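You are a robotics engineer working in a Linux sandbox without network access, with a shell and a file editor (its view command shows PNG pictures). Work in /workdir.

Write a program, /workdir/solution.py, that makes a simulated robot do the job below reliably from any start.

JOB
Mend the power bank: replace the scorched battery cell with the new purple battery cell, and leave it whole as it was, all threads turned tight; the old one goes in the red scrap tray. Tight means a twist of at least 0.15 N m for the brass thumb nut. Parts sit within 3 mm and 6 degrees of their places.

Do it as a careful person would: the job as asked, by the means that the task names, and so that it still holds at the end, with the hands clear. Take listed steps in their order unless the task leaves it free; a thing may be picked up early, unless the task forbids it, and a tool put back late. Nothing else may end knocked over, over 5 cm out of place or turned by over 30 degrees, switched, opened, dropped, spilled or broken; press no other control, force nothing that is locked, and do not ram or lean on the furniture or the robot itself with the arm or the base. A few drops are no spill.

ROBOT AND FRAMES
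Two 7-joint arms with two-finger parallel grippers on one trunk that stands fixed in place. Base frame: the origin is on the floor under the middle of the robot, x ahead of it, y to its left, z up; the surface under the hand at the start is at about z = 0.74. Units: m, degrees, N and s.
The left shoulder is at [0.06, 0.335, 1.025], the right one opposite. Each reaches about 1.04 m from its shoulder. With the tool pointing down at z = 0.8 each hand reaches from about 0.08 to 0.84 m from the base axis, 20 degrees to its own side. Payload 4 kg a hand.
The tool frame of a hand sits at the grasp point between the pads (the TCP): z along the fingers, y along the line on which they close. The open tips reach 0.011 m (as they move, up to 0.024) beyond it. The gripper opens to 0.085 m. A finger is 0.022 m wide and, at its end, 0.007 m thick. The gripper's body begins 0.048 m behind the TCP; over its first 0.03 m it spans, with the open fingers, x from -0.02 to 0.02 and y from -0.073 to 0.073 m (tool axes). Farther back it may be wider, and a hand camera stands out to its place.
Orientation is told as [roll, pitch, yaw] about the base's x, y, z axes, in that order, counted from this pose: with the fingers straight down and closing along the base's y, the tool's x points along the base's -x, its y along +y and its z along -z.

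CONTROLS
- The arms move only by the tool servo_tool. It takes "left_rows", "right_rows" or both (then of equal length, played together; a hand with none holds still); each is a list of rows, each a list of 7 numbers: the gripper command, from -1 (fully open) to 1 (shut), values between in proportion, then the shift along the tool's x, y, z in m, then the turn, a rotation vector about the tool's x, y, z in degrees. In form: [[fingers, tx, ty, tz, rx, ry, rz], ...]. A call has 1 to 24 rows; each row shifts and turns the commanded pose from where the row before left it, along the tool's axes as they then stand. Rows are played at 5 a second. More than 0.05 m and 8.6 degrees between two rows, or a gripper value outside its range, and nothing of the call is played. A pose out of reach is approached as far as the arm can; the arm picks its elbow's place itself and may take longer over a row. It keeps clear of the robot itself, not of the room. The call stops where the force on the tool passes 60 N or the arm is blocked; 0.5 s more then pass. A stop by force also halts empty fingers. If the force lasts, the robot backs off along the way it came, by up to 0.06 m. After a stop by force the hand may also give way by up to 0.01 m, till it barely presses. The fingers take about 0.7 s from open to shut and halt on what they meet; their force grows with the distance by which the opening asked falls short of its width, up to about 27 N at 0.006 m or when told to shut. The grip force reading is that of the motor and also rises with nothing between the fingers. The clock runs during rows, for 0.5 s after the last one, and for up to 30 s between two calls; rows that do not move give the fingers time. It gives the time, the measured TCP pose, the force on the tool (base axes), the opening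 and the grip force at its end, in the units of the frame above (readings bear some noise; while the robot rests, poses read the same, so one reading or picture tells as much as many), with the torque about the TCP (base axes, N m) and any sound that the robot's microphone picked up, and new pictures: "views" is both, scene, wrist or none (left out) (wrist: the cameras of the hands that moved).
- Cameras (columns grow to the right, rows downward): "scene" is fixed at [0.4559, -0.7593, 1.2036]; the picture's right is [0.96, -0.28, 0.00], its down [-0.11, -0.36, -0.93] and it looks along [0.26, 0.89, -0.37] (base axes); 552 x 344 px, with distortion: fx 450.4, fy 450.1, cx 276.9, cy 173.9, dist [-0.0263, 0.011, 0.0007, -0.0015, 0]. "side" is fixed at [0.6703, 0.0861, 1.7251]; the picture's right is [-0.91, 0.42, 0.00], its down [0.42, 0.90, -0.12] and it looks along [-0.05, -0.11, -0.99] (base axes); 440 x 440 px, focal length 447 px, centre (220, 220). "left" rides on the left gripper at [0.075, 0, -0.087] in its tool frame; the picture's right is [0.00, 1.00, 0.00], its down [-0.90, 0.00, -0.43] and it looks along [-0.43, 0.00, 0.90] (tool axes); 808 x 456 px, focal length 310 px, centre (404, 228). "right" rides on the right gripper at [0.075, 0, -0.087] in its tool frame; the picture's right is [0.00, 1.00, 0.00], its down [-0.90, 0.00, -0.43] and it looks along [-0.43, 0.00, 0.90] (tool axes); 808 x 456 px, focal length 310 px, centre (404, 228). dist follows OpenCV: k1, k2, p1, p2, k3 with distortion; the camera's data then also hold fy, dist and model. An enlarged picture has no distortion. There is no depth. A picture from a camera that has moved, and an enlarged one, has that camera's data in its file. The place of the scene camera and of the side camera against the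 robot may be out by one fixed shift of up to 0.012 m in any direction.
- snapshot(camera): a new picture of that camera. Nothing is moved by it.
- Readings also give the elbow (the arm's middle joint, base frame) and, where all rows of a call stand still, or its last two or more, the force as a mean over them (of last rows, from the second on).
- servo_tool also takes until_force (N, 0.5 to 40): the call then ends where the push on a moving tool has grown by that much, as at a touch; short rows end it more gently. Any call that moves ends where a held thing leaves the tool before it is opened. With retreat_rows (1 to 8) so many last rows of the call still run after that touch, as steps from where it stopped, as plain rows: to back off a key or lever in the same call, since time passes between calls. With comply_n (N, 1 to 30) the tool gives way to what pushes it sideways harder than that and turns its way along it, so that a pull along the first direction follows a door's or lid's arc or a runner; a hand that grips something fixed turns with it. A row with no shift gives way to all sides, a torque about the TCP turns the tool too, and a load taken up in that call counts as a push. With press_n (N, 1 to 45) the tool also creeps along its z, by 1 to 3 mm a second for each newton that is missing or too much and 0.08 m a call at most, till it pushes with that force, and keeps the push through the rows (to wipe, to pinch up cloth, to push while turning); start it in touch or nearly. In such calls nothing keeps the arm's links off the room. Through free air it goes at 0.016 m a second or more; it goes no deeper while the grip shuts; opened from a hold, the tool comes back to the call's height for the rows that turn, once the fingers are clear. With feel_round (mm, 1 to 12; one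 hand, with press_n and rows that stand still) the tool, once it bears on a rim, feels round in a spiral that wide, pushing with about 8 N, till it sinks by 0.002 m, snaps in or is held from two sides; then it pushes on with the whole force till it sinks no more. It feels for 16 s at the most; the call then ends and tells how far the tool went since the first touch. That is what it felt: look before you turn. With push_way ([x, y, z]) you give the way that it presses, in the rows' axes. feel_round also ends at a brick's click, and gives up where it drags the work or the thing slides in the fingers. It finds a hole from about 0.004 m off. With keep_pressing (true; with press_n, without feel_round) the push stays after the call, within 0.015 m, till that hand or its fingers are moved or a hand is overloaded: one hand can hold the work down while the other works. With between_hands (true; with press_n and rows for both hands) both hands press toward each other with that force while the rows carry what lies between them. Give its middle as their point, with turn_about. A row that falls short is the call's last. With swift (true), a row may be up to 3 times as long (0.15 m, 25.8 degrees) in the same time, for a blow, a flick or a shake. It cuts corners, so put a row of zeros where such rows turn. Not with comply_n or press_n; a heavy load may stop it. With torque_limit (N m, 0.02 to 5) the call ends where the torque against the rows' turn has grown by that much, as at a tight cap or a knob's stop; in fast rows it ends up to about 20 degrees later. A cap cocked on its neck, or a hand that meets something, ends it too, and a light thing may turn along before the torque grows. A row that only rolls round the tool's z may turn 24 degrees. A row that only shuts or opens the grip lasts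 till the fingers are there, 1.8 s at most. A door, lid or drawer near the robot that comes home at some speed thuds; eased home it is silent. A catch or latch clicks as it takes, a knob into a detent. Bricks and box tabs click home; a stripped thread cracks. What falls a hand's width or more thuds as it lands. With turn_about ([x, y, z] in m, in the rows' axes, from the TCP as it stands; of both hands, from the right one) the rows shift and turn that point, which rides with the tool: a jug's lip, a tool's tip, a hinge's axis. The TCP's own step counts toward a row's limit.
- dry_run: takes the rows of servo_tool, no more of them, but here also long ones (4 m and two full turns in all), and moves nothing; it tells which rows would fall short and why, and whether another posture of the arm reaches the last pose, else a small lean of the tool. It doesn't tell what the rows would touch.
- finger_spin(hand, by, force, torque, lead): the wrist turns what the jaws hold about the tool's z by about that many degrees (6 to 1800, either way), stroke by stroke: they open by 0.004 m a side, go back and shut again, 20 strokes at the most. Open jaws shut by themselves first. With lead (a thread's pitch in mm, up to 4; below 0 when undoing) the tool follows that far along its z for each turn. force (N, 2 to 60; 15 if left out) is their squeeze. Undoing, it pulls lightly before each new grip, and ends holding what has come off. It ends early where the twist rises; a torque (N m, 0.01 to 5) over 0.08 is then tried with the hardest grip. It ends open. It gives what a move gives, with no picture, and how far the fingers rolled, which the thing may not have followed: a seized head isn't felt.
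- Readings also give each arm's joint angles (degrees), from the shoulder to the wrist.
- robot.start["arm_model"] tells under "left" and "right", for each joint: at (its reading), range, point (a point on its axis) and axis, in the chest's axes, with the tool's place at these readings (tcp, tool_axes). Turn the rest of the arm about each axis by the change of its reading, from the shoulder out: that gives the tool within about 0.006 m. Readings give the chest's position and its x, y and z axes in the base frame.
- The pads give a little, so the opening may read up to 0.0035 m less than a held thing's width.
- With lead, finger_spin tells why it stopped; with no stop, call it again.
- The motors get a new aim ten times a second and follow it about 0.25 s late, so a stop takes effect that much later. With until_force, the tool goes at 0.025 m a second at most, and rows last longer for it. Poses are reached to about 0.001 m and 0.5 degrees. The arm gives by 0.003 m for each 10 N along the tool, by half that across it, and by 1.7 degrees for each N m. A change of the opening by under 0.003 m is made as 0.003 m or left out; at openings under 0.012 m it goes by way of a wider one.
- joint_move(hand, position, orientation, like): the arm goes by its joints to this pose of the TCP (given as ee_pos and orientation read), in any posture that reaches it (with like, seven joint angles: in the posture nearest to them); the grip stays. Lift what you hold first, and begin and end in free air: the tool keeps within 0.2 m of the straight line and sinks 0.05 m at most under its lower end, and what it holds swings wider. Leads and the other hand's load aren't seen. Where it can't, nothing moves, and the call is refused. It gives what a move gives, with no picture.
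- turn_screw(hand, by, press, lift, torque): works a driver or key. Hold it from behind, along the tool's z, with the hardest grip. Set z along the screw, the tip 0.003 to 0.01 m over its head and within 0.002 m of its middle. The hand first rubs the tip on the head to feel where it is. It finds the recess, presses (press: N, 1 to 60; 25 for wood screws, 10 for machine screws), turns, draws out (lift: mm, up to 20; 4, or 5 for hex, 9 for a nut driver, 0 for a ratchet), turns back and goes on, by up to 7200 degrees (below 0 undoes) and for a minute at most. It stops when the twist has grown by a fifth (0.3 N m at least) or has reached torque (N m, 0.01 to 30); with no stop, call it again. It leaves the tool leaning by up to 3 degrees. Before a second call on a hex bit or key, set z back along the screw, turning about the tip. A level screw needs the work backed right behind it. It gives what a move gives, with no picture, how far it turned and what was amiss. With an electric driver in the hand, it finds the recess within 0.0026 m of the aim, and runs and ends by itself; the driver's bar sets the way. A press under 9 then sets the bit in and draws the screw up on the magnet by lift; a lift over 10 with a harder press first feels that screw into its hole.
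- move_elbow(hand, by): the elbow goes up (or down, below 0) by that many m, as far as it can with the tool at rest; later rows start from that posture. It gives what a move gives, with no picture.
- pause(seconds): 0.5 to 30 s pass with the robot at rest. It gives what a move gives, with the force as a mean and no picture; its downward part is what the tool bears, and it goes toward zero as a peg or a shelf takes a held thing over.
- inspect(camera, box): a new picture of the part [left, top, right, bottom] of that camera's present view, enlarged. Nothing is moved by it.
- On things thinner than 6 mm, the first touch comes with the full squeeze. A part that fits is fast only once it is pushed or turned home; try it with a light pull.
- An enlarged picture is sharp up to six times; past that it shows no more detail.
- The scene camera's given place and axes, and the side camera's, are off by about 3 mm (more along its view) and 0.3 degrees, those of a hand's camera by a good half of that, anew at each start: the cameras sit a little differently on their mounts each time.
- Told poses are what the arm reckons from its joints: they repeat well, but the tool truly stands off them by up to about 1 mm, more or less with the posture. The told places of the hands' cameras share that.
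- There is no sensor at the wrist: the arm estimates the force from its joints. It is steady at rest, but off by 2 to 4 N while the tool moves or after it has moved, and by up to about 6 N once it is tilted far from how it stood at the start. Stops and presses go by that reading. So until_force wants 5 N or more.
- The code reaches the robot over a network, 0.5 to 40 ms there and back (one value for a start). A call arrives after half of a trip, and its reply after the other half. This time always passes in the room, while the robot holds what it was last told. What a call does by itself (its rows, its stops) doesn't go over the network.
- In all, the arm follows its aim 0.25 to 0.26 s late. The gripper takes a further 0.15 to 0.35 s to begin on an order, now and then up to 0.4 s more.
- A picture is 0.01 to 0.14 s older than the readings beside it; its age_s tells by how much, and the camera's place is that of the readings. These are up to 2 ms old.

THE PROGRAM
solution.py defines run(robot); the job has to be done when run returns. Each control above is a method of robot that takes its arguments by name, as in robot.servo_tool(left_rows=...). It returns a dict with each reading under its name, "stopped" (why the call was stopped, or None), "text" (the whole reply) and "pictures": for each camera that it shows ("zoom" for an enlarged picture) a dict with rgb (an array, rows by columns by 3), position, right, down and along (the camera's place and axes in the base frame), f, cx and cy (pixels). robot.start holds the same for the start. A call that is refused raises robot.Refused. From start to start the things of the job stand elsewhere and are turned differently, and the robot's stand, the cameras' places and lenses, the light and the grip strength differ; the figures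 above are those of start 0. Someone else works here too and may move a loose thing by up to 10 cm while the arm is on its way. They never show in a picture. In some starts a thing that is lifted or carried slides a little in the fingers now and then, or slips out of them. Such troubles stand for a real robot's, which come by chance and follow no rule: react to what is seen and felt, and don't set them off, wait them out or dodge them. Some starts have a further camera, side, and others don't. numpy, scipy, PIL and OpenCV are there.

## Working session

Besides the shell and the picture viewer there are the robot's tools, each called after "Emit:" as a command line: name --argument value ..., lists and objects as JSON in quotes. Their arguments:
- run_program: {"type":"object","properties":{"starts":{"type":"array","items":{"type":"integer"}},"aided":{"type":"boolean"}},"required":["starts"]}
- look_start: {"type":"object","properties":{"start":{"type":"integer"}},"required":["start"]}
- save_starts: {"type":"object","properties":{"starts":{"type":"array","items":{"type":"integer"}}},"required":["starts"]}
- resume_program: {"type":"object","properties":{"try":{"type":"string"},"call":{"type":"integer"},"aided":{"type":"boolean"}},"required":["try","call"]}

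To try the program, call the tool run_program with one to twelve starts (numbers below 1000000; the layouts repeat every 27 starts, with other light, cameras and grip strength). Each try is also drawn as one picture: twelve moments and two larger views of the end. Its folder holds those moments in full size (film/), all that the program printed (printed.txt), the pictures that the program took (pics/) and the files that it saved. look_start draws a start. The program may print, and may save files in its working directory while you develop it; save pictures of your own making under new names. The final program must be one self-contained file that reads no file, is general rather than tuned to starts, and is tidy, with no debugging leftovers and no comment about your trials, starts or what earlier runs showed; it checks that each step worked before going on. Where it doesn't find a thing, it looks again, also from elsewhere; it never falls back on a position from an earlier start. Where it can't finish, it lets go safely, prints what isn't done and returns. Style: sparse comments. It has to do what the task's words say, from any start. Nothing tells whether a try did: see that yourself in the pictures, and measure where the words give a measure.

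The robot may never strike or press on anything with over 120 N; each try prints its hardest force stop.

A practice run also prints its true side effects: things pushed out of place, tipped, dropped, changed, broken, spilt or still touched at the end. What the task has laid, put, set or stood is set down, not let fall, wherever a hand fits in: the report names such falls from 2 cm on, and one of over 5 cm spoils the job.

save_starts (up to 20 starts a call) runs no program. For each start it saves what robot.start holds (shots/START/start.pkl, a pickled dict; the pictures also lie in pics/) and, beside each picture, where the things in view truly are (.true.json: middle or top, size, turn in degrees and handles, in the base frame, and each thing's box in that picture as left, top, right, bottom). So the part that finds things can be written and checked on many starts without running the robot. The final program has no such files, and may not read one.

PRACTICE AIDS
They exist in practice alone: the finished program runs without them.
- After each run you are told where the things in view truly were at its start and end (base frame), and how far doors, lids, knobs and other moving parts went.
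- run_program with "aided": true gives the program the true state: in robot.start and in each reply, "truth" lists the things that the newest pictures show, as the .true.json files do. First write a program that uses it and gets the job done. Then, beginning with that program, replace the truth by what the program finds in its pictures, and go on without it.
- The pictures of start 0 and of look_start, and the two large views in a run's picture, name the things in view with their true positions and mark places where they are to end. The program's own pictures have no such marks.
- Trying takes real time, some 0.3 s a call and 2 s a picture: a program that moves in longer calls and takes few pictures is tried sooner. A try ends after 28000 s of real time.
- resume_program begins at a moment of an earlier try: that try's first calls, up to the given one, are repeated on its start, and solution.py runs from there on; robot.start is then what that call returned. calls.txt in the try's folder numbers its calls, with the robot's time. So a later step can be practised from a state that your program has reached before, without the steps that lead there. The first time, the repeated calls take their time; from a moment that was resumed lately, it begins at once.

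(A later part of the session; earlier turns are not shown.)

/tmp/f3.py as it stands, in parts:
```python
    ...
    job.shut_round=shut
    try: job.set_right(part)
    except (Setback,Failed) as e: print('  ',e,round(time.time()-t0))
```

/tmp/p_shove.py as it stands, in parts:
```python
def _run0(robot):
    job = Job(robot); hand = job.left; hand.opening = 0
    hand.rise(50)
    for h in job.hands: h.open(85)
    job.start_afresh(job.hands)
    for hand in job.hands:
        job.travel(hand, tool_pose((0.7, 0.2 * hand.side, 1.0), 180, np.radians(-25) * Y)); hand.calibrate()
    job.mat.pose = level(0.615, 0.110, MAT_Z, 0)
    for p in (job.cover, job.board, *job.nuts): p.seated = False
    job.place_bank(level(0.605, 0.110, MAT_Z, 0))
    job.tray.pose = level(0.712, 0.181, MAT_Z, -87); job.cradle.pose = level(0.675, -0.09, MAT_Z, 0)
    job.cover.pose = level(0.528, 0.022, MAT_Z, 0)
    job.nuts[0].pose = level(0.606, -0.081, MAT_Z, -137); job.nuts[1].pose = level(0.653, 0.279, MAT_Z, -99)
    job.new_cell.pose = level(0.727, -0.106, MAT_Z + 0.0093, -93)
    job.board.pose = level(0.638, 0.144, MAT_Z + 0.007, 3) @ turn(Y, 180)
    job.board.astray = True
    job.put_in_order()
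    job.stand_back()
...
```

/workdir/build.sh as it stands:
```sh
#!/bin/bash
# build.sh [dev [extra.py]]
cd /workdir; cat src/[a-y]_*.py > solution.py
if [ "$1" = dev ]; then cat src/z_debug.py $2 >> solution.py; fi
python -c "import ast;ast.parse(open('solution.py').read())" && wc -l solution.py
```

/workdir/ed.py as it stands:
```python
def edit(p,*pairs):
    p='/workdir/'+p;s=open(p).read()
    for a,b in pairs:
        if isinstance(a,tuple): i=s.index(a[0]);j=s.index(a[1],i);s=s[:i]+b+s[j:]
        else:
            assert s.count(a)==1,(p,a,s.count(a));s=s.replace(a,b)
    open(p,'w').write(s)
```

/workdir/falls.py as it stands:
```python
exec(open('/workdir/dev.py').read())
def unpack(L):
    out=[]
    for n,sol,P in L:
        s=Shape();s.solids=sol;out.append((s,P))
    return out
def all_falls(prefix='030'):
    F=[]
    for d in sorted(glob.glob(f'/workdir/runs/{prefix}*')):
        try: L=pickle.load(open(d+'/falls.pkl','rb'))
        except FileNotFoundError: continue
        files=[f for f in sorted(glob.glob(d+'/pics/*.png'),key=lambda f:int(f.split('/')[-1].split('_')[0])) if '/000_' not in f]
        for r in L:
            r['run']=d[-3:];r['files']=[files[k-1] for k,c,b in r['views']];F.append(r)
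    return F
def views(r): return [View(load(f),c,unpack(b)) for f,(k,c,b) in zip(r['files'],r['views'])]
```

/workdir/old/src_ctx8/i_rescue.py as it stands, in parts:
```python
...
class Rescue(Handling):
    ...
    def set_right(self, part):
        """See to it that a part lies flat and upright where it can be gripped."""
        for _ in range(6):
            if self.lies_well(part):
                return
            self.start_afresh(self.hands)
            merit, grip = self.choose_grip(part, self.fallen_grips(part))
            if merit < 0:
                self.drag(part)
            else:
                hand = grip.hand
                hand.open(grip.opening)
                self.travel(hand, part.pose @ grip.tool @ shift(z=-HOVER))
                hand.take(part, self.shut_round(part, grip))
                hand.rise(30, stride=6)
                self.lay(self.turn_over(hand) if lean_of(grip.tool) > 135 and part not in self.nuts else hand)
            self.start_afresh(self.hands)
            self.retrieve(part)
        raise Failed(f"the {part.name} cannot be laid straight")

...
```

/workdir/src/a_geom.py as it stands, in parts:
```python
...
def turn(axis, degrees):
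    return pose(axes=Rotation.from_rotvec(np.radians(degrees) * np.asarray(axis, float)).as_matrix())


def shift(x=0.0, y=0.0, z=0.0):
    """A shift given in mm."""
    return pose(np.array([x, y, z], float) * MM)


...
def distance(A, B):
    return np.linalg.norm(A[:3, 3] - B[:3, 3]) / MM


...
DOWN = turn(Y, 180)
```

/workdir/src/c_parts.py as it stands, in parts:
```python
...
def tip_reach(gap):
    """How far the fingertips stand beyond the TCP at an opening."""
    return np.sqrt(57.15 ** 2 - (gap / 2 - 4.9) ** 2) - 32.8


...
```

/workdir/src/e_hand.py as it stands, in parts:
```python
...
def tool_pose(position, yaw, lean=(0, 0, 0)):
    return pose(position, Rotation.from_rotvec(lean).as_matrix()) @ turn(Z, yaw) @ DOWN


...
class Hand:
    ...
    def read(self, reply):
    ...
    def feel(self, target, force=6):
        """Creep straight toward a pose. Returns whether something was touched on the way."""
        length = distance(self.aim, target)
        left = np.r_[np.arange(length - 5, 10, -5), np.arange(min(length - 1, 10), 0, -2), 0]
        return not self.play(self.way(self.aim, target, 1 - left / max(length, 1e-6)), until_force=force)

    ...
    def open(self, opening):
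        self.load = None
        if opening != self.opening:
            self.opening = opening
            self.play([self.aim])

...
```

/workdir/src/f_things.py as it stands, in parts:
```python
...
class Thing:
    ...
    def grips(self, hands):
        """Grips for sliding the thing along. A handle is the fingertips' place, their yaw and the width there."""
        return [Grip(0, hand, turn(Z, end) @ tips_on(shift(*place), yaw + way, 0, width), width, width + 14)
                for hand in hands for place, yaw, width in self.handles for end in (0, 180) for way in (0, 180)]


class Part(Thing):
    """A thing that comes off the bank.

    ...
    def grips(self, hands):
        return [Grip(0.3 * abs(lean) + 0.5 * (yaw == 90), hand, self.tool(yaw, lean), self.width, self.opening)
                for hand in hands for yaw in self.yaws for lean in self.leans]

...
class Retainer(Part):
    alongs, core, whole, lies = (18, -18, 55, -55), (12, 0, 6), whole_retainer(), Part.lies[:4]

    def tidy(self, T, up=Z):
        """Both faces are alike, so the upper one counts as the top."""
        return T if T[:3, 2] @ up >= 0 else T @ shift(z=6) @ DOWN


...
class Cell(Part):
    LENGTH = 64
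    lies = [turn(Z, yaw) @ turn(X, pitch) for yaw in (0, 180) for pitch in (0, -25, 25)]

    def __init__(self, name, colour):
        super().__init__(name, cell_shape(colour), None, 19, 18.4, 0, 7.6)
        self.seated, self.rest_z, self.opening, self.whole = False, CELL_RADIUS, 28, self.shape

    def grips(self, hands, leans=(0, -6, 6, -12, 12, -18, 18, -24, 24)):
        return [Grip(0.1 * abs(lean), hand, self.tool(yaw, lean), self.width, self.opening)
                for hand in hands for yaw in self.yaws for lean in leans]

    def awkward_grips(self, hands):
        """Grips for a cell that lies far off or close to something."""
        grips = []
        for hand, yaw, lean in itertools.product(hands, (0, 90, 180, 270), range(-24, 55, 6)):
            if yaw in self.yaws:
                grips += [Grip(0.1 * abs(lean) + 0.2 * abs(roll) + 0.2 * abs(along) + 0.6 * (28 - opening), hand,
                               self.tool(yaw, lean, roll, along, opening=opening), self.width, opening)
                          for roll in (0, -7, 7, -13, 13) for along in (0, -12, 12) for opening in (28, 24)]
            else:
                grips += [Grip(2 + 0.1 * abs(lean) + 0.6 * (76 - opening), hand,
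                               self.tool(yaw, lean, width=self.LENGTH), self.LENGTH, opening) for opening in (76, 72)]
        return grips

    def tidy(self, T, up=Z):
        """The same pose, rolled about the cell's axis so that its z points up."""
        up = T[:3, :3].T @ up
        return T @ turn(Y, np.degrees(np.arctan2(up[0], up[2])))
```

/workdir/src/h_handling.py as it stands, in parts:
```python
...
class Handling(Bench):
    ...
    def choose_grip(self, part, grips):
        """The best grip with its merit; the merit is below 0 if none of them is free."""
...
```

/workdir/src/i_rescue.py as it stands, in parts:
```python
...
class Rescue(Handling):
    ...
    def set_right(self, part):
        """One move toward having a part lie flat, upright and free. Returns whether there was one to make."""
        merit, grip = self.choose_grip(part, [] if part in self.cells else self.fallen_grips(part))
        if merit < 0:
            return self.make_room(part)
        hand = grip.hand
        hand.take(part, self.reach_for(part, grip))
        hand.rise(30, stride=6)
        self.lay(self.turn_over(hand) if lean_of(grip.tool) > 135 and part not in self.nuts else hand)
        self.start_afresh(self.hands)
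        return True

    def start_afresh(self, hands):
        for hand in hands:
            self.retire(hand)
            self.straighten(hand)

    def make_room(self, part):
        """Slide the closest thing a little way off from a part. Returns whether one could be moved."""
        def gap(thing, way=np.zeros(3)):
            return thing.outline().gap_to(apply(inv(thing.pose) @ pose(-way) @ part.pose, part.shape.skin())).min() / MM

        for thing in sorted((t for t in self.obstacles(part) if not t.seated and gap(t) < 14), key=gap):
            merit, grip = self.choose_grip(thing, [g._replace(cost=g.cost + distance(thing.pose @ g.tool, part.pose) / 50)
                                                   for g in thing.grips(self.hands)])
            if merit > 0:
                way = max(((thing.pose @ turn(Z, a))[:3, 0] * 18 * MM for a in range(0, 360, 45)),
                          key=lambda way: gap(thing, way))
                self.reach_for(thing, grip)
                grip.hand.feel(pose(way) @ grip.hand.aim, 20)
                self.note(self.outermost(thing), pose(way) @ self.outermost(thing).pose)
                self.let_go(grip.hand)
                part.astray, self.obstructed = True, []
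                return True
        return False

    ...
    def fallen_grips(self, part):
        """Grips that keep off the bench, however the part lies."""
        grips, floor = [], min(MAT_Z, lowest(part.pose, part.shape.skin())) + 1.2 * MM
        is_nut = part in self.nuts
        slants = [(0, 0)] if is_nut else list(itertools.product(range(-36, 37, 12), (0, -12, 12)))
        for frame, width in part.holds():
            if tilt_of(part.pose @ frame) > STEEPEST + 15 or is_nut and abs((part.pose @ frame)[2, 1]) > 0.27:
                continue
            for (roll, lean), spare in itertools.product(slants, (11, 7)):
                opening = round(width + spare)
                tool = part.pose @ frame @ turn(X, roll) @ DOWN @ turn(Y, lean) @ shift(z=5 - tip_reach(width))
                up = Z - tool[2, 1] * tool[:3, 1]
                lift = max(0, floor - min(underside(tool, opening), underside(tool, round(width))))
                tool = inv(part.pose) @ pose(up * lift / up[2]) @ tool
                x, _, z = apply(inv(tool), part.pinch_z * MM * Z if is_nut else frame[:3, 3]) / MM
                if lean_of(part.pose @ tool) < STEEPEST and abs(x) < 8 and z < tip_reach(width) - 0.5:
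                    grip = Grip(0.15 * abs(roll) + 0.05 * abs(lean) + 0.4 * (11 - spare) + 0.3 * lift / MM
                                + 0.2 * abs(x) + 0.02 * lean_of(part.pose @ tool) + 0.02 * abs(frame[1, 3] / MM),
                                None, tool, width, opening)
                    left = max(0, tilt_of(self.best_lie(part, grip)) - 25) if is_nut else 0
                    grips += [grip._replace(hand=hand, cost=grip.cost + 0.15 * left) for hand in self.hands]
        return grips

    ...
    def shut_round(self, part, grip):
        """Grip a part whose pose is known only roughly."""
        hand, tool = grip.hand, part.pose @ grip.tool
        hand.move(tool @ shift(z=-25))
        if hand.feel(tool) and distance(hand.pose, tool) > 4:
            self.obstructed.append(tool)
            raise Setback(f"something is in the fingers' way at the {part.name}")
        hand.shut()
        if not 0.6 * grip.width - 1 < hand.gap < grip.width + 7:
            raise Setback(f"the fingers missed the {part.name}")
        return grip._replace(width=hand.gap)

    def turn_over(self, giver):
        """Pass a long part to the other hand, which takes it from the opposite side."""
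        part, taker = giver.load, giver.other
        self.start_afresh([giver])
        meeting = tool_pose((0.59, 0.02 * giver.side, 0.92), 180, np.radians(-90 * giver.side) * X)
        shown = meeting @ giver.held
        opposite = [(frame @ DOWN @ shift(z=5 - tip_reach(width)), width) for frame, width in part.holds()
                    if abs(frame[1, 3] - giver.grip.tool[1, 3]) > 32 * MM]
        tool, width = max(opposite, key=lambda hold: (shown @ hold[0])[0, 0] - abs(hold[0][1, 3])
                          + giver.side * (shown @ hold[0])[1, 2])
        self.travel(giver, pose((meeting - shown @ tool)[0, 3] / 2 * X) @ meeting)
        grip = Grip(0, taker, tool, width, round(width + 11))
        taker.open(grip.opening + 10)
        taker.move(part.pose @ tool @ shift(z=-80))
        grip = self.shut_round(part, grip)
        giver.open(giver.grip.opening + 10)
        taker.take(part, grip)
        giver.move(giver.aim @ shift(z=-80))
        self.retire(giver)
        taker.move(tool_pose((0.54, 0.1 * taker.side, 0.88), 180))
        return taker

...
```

View /tmp/m.png

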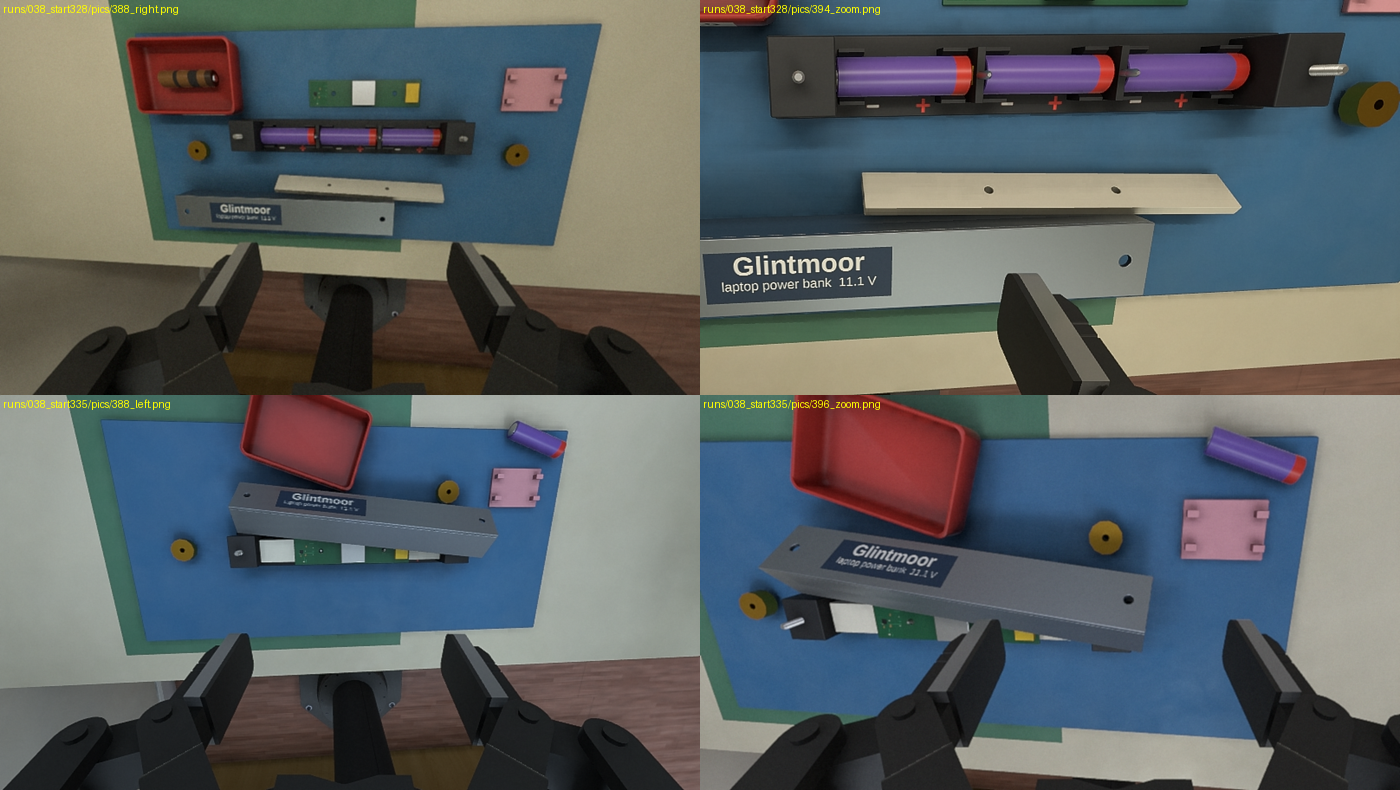

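```bash
cd /workdir && cat > /tmp/e.py <<'E'
from ed import edit
edit('src/i_rescue.py',
 ("(0, -12, 12)))\n        for frame", "(0, -12, 12, -28, 28)))\n        for frame"),
 ('''                opening = round(width + spare)
                tool = part.pose @ frame @ turn(X, roll) @ DOWN @ turn(Y, lean) @ shift(z=5 - tip_reach(width))
''', '''                opening, reach = round(width + spare), tip_reach(width) - width / 2 * np.sin(np.radians(abs(roll)))
                tool = part.pose @ frame @ turn(X, roll) @ DOWN @ turn(Y, lean) @ shift(z=5 - reach)
'''),
 ("z < tip_reach(width) - 0.5:", "z < reach - 0.5:"),
 ('''        if hand.feel(tool) and distance(hand.pose, tool) > 4:
            self.obstructed.append(tool)
''', '''        self.obstructed.append(tool)
        if hand.feel(tool) and distance(hand.pose, tool) > 4:
'''),
 ('''        return grip._replace(width=hand.gap)''', '''        self.obstructed.pop()
        return grip._replace(width=hand.gap)'''),
 ('''        self.start_afresh([giver])
''', ''),
 ("tool_pose((0.54, 0.1 * taker.side, 0.88), 180)", "tool_pose((0.6, 0.05 * taker.side, 0.88), 180)"),
 ('''    def start_afresh(self, hands):
        for hand in hands:''', '''    def start_afresh(self):
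        for hand in self.hands:'''),
 ('''        self.start_afresh(self.hands)
        return True''', '''        self.start_afresh()
        return True'''),
 ('''        self.start_afresh(self.hands)
        grip.hand.open''', '''        self.start_afresh()
        grip.hand.open'''),
 ("self.choose_grip(part, [] if part in self.cells else self.fallen_grips(part))", "self.choose_grip(part, self.fallen_grips(part))"),
 ('''            merit, grip = self.choose_grip(thing, [g._replace(cost=g.cost + distance(thing.pose @ g.tool, part.pose) / 50)
                                                   for g in thing.grips(self.hands)])
''', '''            grips = [g._replace(cost=g.cost + distance(thing.pose @ g.tool, part.pose) / 50)
                     for g in thing.grips(self.hands) + self.fallen_grips(thing)]
            merit, grip = self.choose_grip(thing, grips)
'''))
edit('src/f_things.py',
 ("alongs, core, whole, lies = (18, -18, 55, -55)", "alongs, core, whole, lies = (18, -18, 55, -55, 88, -88)"),
 ('''for end in (0, 180) for way in (0, 180)]
''', '''for end in (0, 180) for way in (0, 180)]

    def holds(self):
        return ()
'''),
 ('''    LENGTH = 64
''', '''    LENGTH, holds = 64, Thing.holds
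'''))
edit('x_slip.py', ("job.start_afresh(job.hands)", "job.start_afresh()"))
s=open('/tmp/p_shove.py').read().replace("job.start_afresh(job.hands)","job.start_afresh()");open('/tmp/p_shove.py','w').write(s)
E
python /tmp/e.py; sed -n '/def fallen_grips/,/def reach_for/p' src/i_rescue.py; ./build.sh dev x_slip.py; timeout 400 python /tmp/f3.py 0 3 5 8 12 17 20 25 30 2>&1 | grep -vE "^   grip|no grip" | cut -c1-120;  ./build.sh dev x_slip.py
```

```text
    def fallen_grips(self, part):
        """Grips that keep off the bench, however the part lies."""
        grips, floor = [], min(MAT_Z, lowest(part.pose, part.shape.skin())) + 1.2 * MM
        is_nut = part in self.nuts
        slants = [(0, 0)] if is_nut else list(itertools.product(range(-36, 37, 12), (0, -12, 12, -28, 28)))
        for frame, width in part.holds():
            if tilt_of(part.pose @ frame) > STEEPEST + 15 or is_nut and abs((part.pose @ frame)[2, 1]) > 0.27:
                continue
            for (roll, lean), spare in itertools.product(slants, (11, 7)):
                opening, reach = round(width + spare), tip_reach(width) - width / 2 * np.sin(np.radians(abs(roll)))
                tool = part.pose @ frame @ turn(X, roll) @ DOWN @ turn(Y, lean) @ shift(z=5 - reach)
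                up = Z - tool[2, 1] * tool[:3, 1]
                lift = max(0, floor - min(underside(tool, opening), underside(tool, round(width))))
                tool = inv(part.pose) @ pose(up * lift / up[2]) @ tool
                x, _, z = apply(inv(tool), part.pinch_z * MM * Z if is_nut else frame[:3, 3]) / MM
                if lean_of(part.pose @ tool) < STEEPEST and abs(x) < 8 and z < reach - 0.5:
                    grip = Grip(0.15 * abs(roll) + 0.05 * abs(lean) + 0.4 * (11 - spare) + 0.3 * lift / MM
                                + 0.2 * abs(x) + 0.02 * lean_of(part.pose @ tool) + 0.02 * abs(frame[1, 3] / MM),
                                None, tool, width, opening)
                    left = max(0, tilt_of(self.best_lie(part, grip)) - 25) if is_nut else 0
                    grips += [grip._replace(hand=hand, cost=grip.cost + 0.15 * left) for hand in self.hands]
        return grips

    def reach_for(self, thing, grip):
2283 solution.py
Traceback (most recent call last):
  File "/tmp/f3.py", line 16, in <module>
    print(i,part.name,t['tilt'],sh(inv(job.bank.pose)@part.pose),'well',job.lies_well(part))
                                                                        ^^^^^^^^^^^^^
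AttributeError: 'Job' object has no attribute 'lies_well'
2283 solution.py
```

```bash
cd /workdir && sed -i 's/job.lies_well(part)/job.lies_flat(part)/; s/try: job.set_right(part)/try: r=job.set_right(part);print("   ->",r,"moved" if not job.hands[0].load and not job.hands[1].load else "",round(tilt_of(part.pose)),round(time.time()-t0),"s")/' /tmp/f3.py; timeout 560 python /tmp/f3.py $(seq 0 35) 2>&1 | grep -vE "no grip" | awk '/^[0-9]/{printf "\n%s %s tilt%s: ", $1,$2,$3; next} /^   grip/{printf "[%s %s] ", $2,$3; next} {printf "%s", $0}' | cut -c1-130; ./build.sh dev x_slip.py
```

```text
0 nut tilt0: [nut 0.9]    -> True moved 0 6 s
1 nut tilt0: [nut 7.3]    -> True moved 0 1 s
2 cover tilt0: [cover 5.5]    -> True moved 0 1 s
3 nut tilt180: [nut 6.5]    -> True moved 120 2 s
4 nut tilt180: [nut 7.5]    -> True moved 76 1 s
5 board tilt180: [board 7.5]    -> True moved 0 1 s
6 retainer tilt0: [retainer -11.8] [nut 6.6]    -> True moved 1 5 s
7 cover tilt170: [cover 7.4]    -> True moved 0 1 s
8 nut tilt180: [nut 7.3]    -> True moved 77 1 s
9 nut tilt180: [nut -5.4] [bank 1.0]    -> True moved 180 3 s
10 retainer tilt177: [retainer 5.4]    -> True moved 0 1 s
11 nut tilt90: [nut 7.5]    -> True moved 24 1 s
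12 nut tilt180: [nut 6.6]    -> True moved 76 1 s
13 board tilt180: [board 5.0]    -> True moved 0 1 s
14 retainer tilt10: [retainer 6.2]    -> True moved 0 2 s
15 cover tilt0: [cover 7.5]    -> True moved 0 1 s
16 nut tilt56: [nut -5.4] [bank 1.0]    -> True moved 55 1 s
17 nut tilt0: [nut -9.3] [tray 7.3]    -> True moved 1 5 s
18 retainer tilt180: [retainer -3.0] [tray 7.3]    -> True moved 1 1 s
19 nut tilt0: [nut 2.4]    -> True moved 0 7 s
20 nut tilt0: [nut 1.2]    -> True moved 0 7 s
21 nut tilt0: [nut 7.3]    -> True moved 0 1 s
22 nut tilt90: [nut 1.0]    -> True moved 30 1 s
23 nut tilt23: [nut 6.7]    -> True moved 0 2 s
24 nut tilt0: [nut 6.8]    -> True moved 0 2 sTraceback (most recent call last):  File "/tmp/f3.py", line 14, in <module>    t=r['
2283 solution.py
```

```bash
cd /workdir && cp -r src old/src_039
```

```text
(no output)
```

Emit:
run_program --starts '[325,328,335,336,337,338,339,340,341]' --aided true

```text
start 325: the program ran to its end; ended at 1663 s after 624 calls; force stops 0; side effects: pb board on the floor; picture: runs/039_start325/film.png
truly, at the start (base frame, m): power bank cover middle [0.705, 0.06, 0.766], turned -90.0 degrees; purple battery cell middle [0.834, -0.025, 0.754], turned 144.0 degrees; brass thumb nut middle [0.705, 0.181, 0.79], turned -90.0 degrees; brass thumb nut middle [0.705, -0.061, 0.79], turned -90.0 degrees; red scrap tray inside top [0.725, 0.275, 0.749], turned -77.0 degrees; red scrap tray middle [0.725, 0.275, 0.758], turned -77.0 degrees; cell cradle middle [0.775, -0.14, 0.75], turned -90.0 degrees; power bank middle [0.705, 0.06, 0.77], turned -90.0 degrees; blue work mat middle [0.715, 0.06, 0.742], turned -90.0 degrees
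truly, at the end (base frame, m): cell retainer middle [0.706, 0.059, 0.771], turned -90.0 degrees; charge board middle [0.477, -0.109, 0.003], turned -151.0 degrees; power bank cover middle [0.634, -0.029, 0.762], turned -90.0 degrees; purple battery cell middle [0.834, -0.025, 0.754], turned 144.0 degrees; brass thumb nut middle [0.614, 0.284, 0.751], turned 134.0 degrees; brass thumb nut middle [0.705, -0.131, 0.751], turned -135.0 degrees; red scrap tray inside top [0.725, 0.275, 0.749], turned -77.0 degrees; red scrap tray middle [0.725, 0.275, 0.758], turned -77.0 degrees
Setback: harness dropped the nut (level)
Setback: harness dropped the board (over)
Stopped: the board cannot be laid straight. Not done: take the board off; take the retainer off; find the scorched cell; put the scorched cell in the tray; put the new cell in; put the retainer back; put the board back; put the cover back; screw a nut on tight; screw a nut on tight

start 328: the program ran to its end; ended at 1577 s after 716 calls; force stops 0; side effects: pb base was pushed out of place; picture: runs/039_start328/film.png
truly, at the start (base frame, m): power bank cover middle [0.655, -0.04, 0.766], turned -90.0 degrees; purple battery cell middle [0.786, -0.152, 0.754], turned 77.0 degrees; brass thumb nut middle [0.655, 0.081, 0.79], turned -90.0 degrees; brass thumb nut middle [0.655, -0.161, 0.79], turned -90.0 degrees; red scrap tray inside top [0.737, 0.15, 0.749], turned -90.0 degrees; red scrap tray middle [0.737, 0.15, 0.758], turned -90.0 degrees; power bank middle [0.655, -0.04, 0.77], turned -90.0 degrees; blue work mat middle [0.665, -0.04, 0.742], turned -90.0 degrees
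truly, at the end (base frame, m): power bank cover middle [0.53, -0.033, 0.765], turned -98.0 degrees; purple battery cell middle [0.531, -0.033, 0.757], turned -98.0 degrees; brass thumb nut middle [0.653, 0.152, 0.751], turned -90.0 degrees; brass thumb nut middle [0.521, -0.096, 0.788], turned -135.0 degrees; scorched battery cell middle [0.732, 0.15, 0.758], turned -90.0 degrees; red scrap tray inside top [0.737, 0.15, 0.749], turned -90.0 degrees; cell cradle middle [0.725, -0.24, 0.75], turned -90.0 degrees; power bank middle [0.529, -0.033, 0.769], turned -98.0 degrees; red scrap tray middle [0.737, 0.15, 0.758], turned -90.0 degrees
Setback: harness dropped the scorched cell (level)
Setback: harness dropped the retainer (level)
Setback: the retainer first had to be brought clear
Setback: the retainer first had to be brought clear
Setback: harness dropped the nut (tilt)
Stopped: the nut cannot be laid straight. Not done: screw a nut on tight; screw a nut on tight

start 335: the program ran to its end; ended at 1864 s after 874 calls; force stops 0; side effects: none; picture: runs/039_start335/film.png
truly, at the start (base frame, m): power bank cover middle [0.655, 0.06, 0.766], turned -90.0 degrees; purple battery cell middle [0.776, -0.154, 0.754], turned -109.0 degrees; brass thumb nut middle [0.655, 0.181, 0.79], turned -90.0 degrees; brass thumb nut middle [0.655, -0.061, 0.79], turned -90.0 degrees; red scrap tray inside top [0.759, 0.105, 0.749], turned 62.0 degrees; power bank middle [0.655, 0.06, 0.77], turned -90.0 degrees; blue work mat middle [0.665, 0.06, 0.742], turned -90.0 degrees; red scrap tray middle [0.759, 0.105, 0.758], turned 62.0 degrees; cell cradle middle [0.725, -0.14, 0.75], turned -90.0 degrees
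truly, at the end (base frame, m): power bank cover middle [0.638, 0.06, 0.766], turned -90.0 degrees; purple battery cell middle [0.638, 0.061, 0.758], turned -90.0 degrees; brass thumb nut middle [0.639, 0.182, 0.79], turned 122.0 degrees; brass thumb nut middle [0.638, -0.06, 0.79], turned 26.0 degrees; scorched battery cell middle [0.758, 0.106, 0.758], turned -120.0 degrees; red scrap tray inside top [0.761, 0.105, 0.749], turned 63.0 degrees
truly, parts that move: brown carton right bottom flap turns from 90 (shut) to 0 (open) degrees: -0 at the start, -0 to -0 on the way, -0 at the end; brown carton back bottom flap turns from 90 (shut) to 0 (open) degrees: 0 at the start, 0 to 0 on the way, 0 at the end
Setback: harness dropped the nut (tilt)
Setback: harness dropped the cover (level)
Setback: the cover slipped from the fingers
Setback: the cover slipped from the fingers
Setback: the cover slipped from the fingers
Setback: harness dropped the board (tilt)
Setback: harness dropped the scorched cell (tilt)
Setback: something is in the fingers' way at the cover
Setback: the cover first had to be brought clear
Done: the new cell is in, the bank is shut tight and the scorched cell lies in the tray.

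start 336: the program ran to its end; ended at 1787 s after 889 calls; force stops 0; side effects: none; picture: runs/039_start336/film.png
truly, at the start (base frame, m): power bank cover middle [0.655, 0.11, 0.766], turned -90.0 degrees; purple battery cell middle [0.664, -0.147, 0.754], turned -56.0 degrees; brass thumb nut middle [0.655, 0.231, 0.79], turned -90.0 degrees; brass thumb nut middle [0.655, -0.011, 0.79], turned -90.0 degrees; red scrap tray inside top [0.772, 0.148, 0.749], turned 59.0 degrees; power bank middle [0.655, 0.11, 0.77], turned -90.0 degrees; blue work mat middle [0.665, 0.11, 0.742], turned -90.0 degrees; red scrap tray middle [0.772, 0.148, 0.758], turned 59.0 degrees; cell cradle middle [0.725, -0.09, 0.75], turned -90.0 degrees
truly, at the end (base frame, m): power bank cover middle [0.67, 0.11, 0.766], turned -90.0 degrees; purple battery cell middle [0.67, 0.111, 0.758], turned -90.0 degrees; brass thumb nut middle [0.67, 0.232, 0.79], turned -145.0 degrees; brass thumb nut middle [0.669, -0.01, 0.79], turned 163.0 degrees; scorched battery cell middle [0.773, 0.15, 0.758], turned -123.0 degrees; red scrap tray inside top [0.773, 0.148, 0.749], turned 59.0 degrees; power bank middle [0.67, 0.111, 0.77], turned -90.0 degrees; blue work mat middle [0.666, 0.11, 0.742], turned -90.0 degrees
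Setback: harness dropped the nut (level)
Setback: harness dropped the scorched cell (level)
Setback: harness dropped the new cell (tilt)
Setback: harness dropped the board (level)
Setback: something is in the fingers' way at the board
Setback: the nut first had to be brought clear
Setback: harness dropped the nut (tilt)
Done: the new cell is in, the bank is shut tight and the scorched cell lies in the tray.

start 337: the program ran to its end; ended at 1412 s after 610 calls; force stops 0; side effects: none; picture: runs/039_start337/film.png
truly, at the start (base frame, m): power bank cover middle [0.655, 0.11, 0.766], turned -90.0 degrees; purple battery cell middle [0.934, 0.031, 0.749], turned 95.0 degrees; brass thumb nut middle [0.655, 0.231, 0.79], turned -90.0 degrees; brass thumb nut middle [0.655, -0.011, 0.79], turned -90.0 degrees; red scrap tray inside top [0.696, 0.317, 0.749], turned -5.0 degrees; power bank middle [0.655, 0.11, 0.77], turned -90.0 degrees; red scrap tray middle [0.696, 0.317, 0.758], turned -5.0 degrees; cell cradle middle [0.725, -0.09, 0.75], turned -90.0 degrees; blue work mat middle [0.665, 0.11, 0.742], turned -90.0 degrees
truly, at the end (base frame, m): cell retainer middle [0.66, 0.093, 0.748], turned -88.0 degrees; charge board middle [0.612, -0.128, 0.748], turned -180.0 degrees; power bank cover middle [0.572, 0.112, 0.762], turned -88.0 degrees; purple battery cell middle [0.625, 0.169, 0.758], turned -89.0 degrees; purple battery cell middle [0.625, 0.098, 0.758], turned -89.0 degrees; purple battery cell middle [0.626, 0.027, 0.758], turned -89.0 degrees; brass thumb nut middle [0.732, 0.184, 0.751], turned -75.0 degrees; brass thumb nut middle [0.657, -0.081, 0.751], turned 37.0 degrees; scorched battery cell middle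 [0.694, 0.322, 0.758], turned 175.0 degrees; red scrap tray inside top [0.696, 0.318, 0.749], turned -5.0 degrees; red scrap tray middle [0.696, 0.318, 0.758], turned -5.0 degrees; power bank middle [0.625, 0.098, 0.77], turned -89.0 degrees; blue work mat middle [0.665, 0.11, 0.742], turned -90.0 degrees
Setback: harness dropped the nut (level)
Setback: harness dropped the nut (level)
Setback: harness dropped the cover (level)
Setback: harness dropped the scorched cell (level)
Setback: the scorched cell first had to be brought clear
Setback: harness dropped the retainer (level)
Setback: the fingers missed the retainer
Setback: the fingers missed the retainer
Setback: the fingers missed the retainer
Stopped: the retainer cannot be laid straight. Not done: put the retainer back; put the board back; put the cover back; screw a nut on tight; screw a nut on tight

start 338: the program ran to its end; ended at 1877 s after 907 calls; force stops 0; side effects: none; picture: runs/039_start338/film.png
truly, at the start (base frame, m): power bank cover middle [0.555, -0.04, 0.766], turned -90.0 degrees; purple battery cell middle [0.686, -0.259, 0.754], turned 60.0 degrees; brass thumb nut middle [0.555, 0.081, 0.79], turned -90.0 degrees; brass thumb nut middle [0.555, -0.161, 0.79], turned -90.0 degrees; red scrap tray inside top [0.549, 0.173, 0.749], turned -156.0 degrees; red scrap tray middle [0.549, 0.173, 0.758], turned -156.0 degrees; power bank middle [0.555, -0.04, 0.77], turned -90.0 degrees; blue work mat middle [0.565, -0.04, 0.742], turned -90.0 degrees; cell cradle middle [0.625, -0.24, 0.75], turned -90.0 degrees
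truly, at the end (base frame, m): power bank cover middle [0.559, -0.04, 0.766], turned -89.0 degrees; purple battery cell middle [0.558, -0.041, 0.758], turned -89.0 degrees; brass thumb nut middle [0.556, 0.08, 0.79], turned 60.0 degrees; brass thumb nut middle [0.561, -0.162, 0.79], turned 31.0 degrees; scorched battery cell middle [0.548, 0.172, 0.758], turned 175.0 degrees; red scrap tray inside top [0.549, 0.173, 0.749], turned -156.0 degrees; cell cradle middle [0.641, -0.245, 0.75], turned -111.0 degrees; red scrap tray middle [0.549, 0.173, 0.758], turned -156.0 degrees; power bank middle [0.558, -0.041, 0.77], turned -89.0 degrees; blue work mat middle [0.565, -0.04, 0.742], turned -90.0 degrees
Setback: harness dropped the nut (tilt)
Setback: harness dropped the cover (over)
Setback: harness dropped the board (tilt)
Setback: harness dropped the new cell (level)
Setback: the new cell first had to be brought clear
Setback: harness dropped the nut (tilt)
Done: the new cell is in, the bank is shut tight and the scorched cell lies in the tray.

start 339: the program ran to its end; ended at 1412 s after 558 calls; force stops 0; side effects: pb base was pushed out of place; picture: runs/039_start339/film.png
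truly, at the start (base frame, m): power bank cover middle [0.605, 0.11, 0.766], turned -90.0 degrees; purple battery cell middle [0.726, -0.106, 0.755], turned 177.0 degrees; brass thumb nut middle [0.605, 0.231, 0.79], turned -90.0 degrees; brass thumb nut middle [0.605, -0.011, 0.79], turned -90.0 degrees; red scrap tray inside top [0.71, 0.181, 0.749], turned -178.0 degrees; cell cradle middle [0.675, -0.09, 0.75], turned -90.0 degrees; power bank middle [0.605, 0.11, 0.77], turned -90.0 degrees; blue work mat middle [0.615, 0.11, 0.742], turned -90.0 degrees; red scrap tray middle [0.71, 0.181, 0.758], turned -178.0 degrees; power bank leaflet middle [0.924, 0.026, 0.873], turned -80.0 degrees
truly, at the end (base frame, m): power bank cover middle [0.478, 0.105, 0.765], turned -83.0 degrees; purple battery cell middle [0.727, -0.106, 0.755], turned 177.0 degrees; brass thumb nut middle [0.536, 0.223, 0.751], turned 162.0 degrees; brass thumb nut middle [0.491, -0.041, 0.751], turned 171.0 degrees; red scrap tray inside top [0.71, 0.181, 0.749], turned -178.0 degrees; power bank middle [0.478, 0.106, 0.768], turned -83.0 degrees; blue work mat middle [0.615, 0.11, 0.742], turned -90.0 degrees; red scrap tray middle [0.71, 0.181, 0.758], turned -178.0 degrees
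Setback: harness dropped the nut (tilt)
Setback: harness dropped the nut (tilt)
Stopped: the nut cannot be laid straight. Not done: take a nut off; take the cover off; take the board off; take the retainer off; find the scorched cell; put the scorched cell in the tray; put the new cell in; put the retainer back; put the board back; put the cover back; screw a nut on tight; screw a nut on tight

start 340: the program ran to its end; ended at 1635 s after 841 calls; force stops 0; side effects: none; picture: runs/039_start340/film.png
truly, at the start (base frame, m): power bank cover middle [0.605, -0.09, 0.766], turned -90.0 degrees; purple battery cell middle [0.738, -0.186, 0.754], turned 154.0 degrees; brass thumb nut middle [0.605, 0.031, 0.79], turned -90.0 degrees; brass thumb nut middle [0.605, -0.211, 0.79], turned -90.0 degrees; red scrap tray inside top [0.627, 0.121, 0.749], turned 17.0 degrees; red scrap tray middle [0.627, 0.121, 0.758], turned 17.0 degrees; power bank middle [0.605, -0.09, 0.77], turned -90.0 degrees; blue work mat middle [0.615, -0.09, 0.742], turned -90.0 degrees; cell cradle middle [0.675, -0.29, 0.75], turned -90.0 degrees
truly, at the end (base frame, m): power bank cover middle [0.604, -0.091, 0.766], turned -90.0 degrees; purple battery cell middle [0.604, -0.09, 0.758], turned -90.0 degrees; brass thumb nut middle [0.604, 0.031, 0.79], turned 110.0 degrees; brass thumb nut middle [0.604, -0.211, 0.79], turned 75.0 degrees; scorched battery cell middle [0.624, 0.123, 0.758], turned 167.0 degrees; red scrap tray inside top [0.627, 0.121, 0.749], turned 17.0 degrees; cell cradle middle [0.675, -0.29, 0.75], turned -90.0 degrees; red scrap tray middle [0.627, 0.121, 0.758], turned 17.0 degrees; power bank middle [0.604, -0.09, 0.77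], turned -90.0 degrees; blue work mat middle [0.615, -0.09, 0.742], turned -90.0 degrees
Setback: harness dropped the board (over)
Setback: the board slipped from the fingers
Setback: harness dropped the retainer (level)
Setback: harness dropped the new cell (level)
Setback: the retainer first had to be brought clear
Setback: harness dropped the nut (tilt)
Done: the new cell is in, the bank is shut tight and the scorched cell lies in the tray.

start 341: the program ran to its end; ended at 1486 s after 761 calls; force stops 0; side effects: none; picture: runs/039_start341/film.png
truly, at the start (base frame, m): power bank cover middle [0.605, -0.09, 0.766], turned -90.0 degrees; purple battery cell middle [0.732, -0.278, 0.754], turned 26.0 degrees; brass thumb nut middle [0.605, 0.031, 0.79], turned -90.0 degrees; brass thumb nut middle [0.605, -0.211, 0.79], turned -90.0 degrees; red scrap tray inside top [0.708, -0.05, 0.749], turned 61.0 degrees; power bank middle [0.605, -0.09, 0.77], turned -90.0 degrees; blue work mat middle [0.615, -0.09, 0.742], turned -90.0 degrees; red scrap tray middle [0.708, -0.05, 0.758], turned 61.0 degrees; cell cradle middle [0.675, -0.29, 0.75], turned -90.0 degrees
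truly, at the end (base frame, m): power bank cover middle [0.604, -0.09, 0.766], turned -90.0 degrees; purple battery cell middle [0.604, -0.09, 0.758], turned -90.0 degrees; brass thumb nut middle [0.604, 0.031, 0.79], turned 38.0 degrees; brass thumb nut middle [0.603, -0.211, 0.79], turned 59.0 degrees; scorched battery cell middle [0.706, -0.048, 0.758], turned -118.0 degrees; red scrap tray inside top [0.711, -0.05, 0.749], turned 62.0 degrees; cell cradle middle [0.675, -0.29, 0.75], turned -90.0 degrees; power bank middle [0.604, -0.09, 0.77], turned -90.0 degrees; blue work mat middle [0.615, -0.09, 0.742], turned -90.0 degrees
Setback: harness dropped the nut (level)
Setback: harness dropped the board (tilt)
Setback: harness dropped the scorched cell (level)
Setback: harness dropped the nut (tilt)
Done: the new cell is in, the bank is shut tight and the scorched cell lies in the tray.
```

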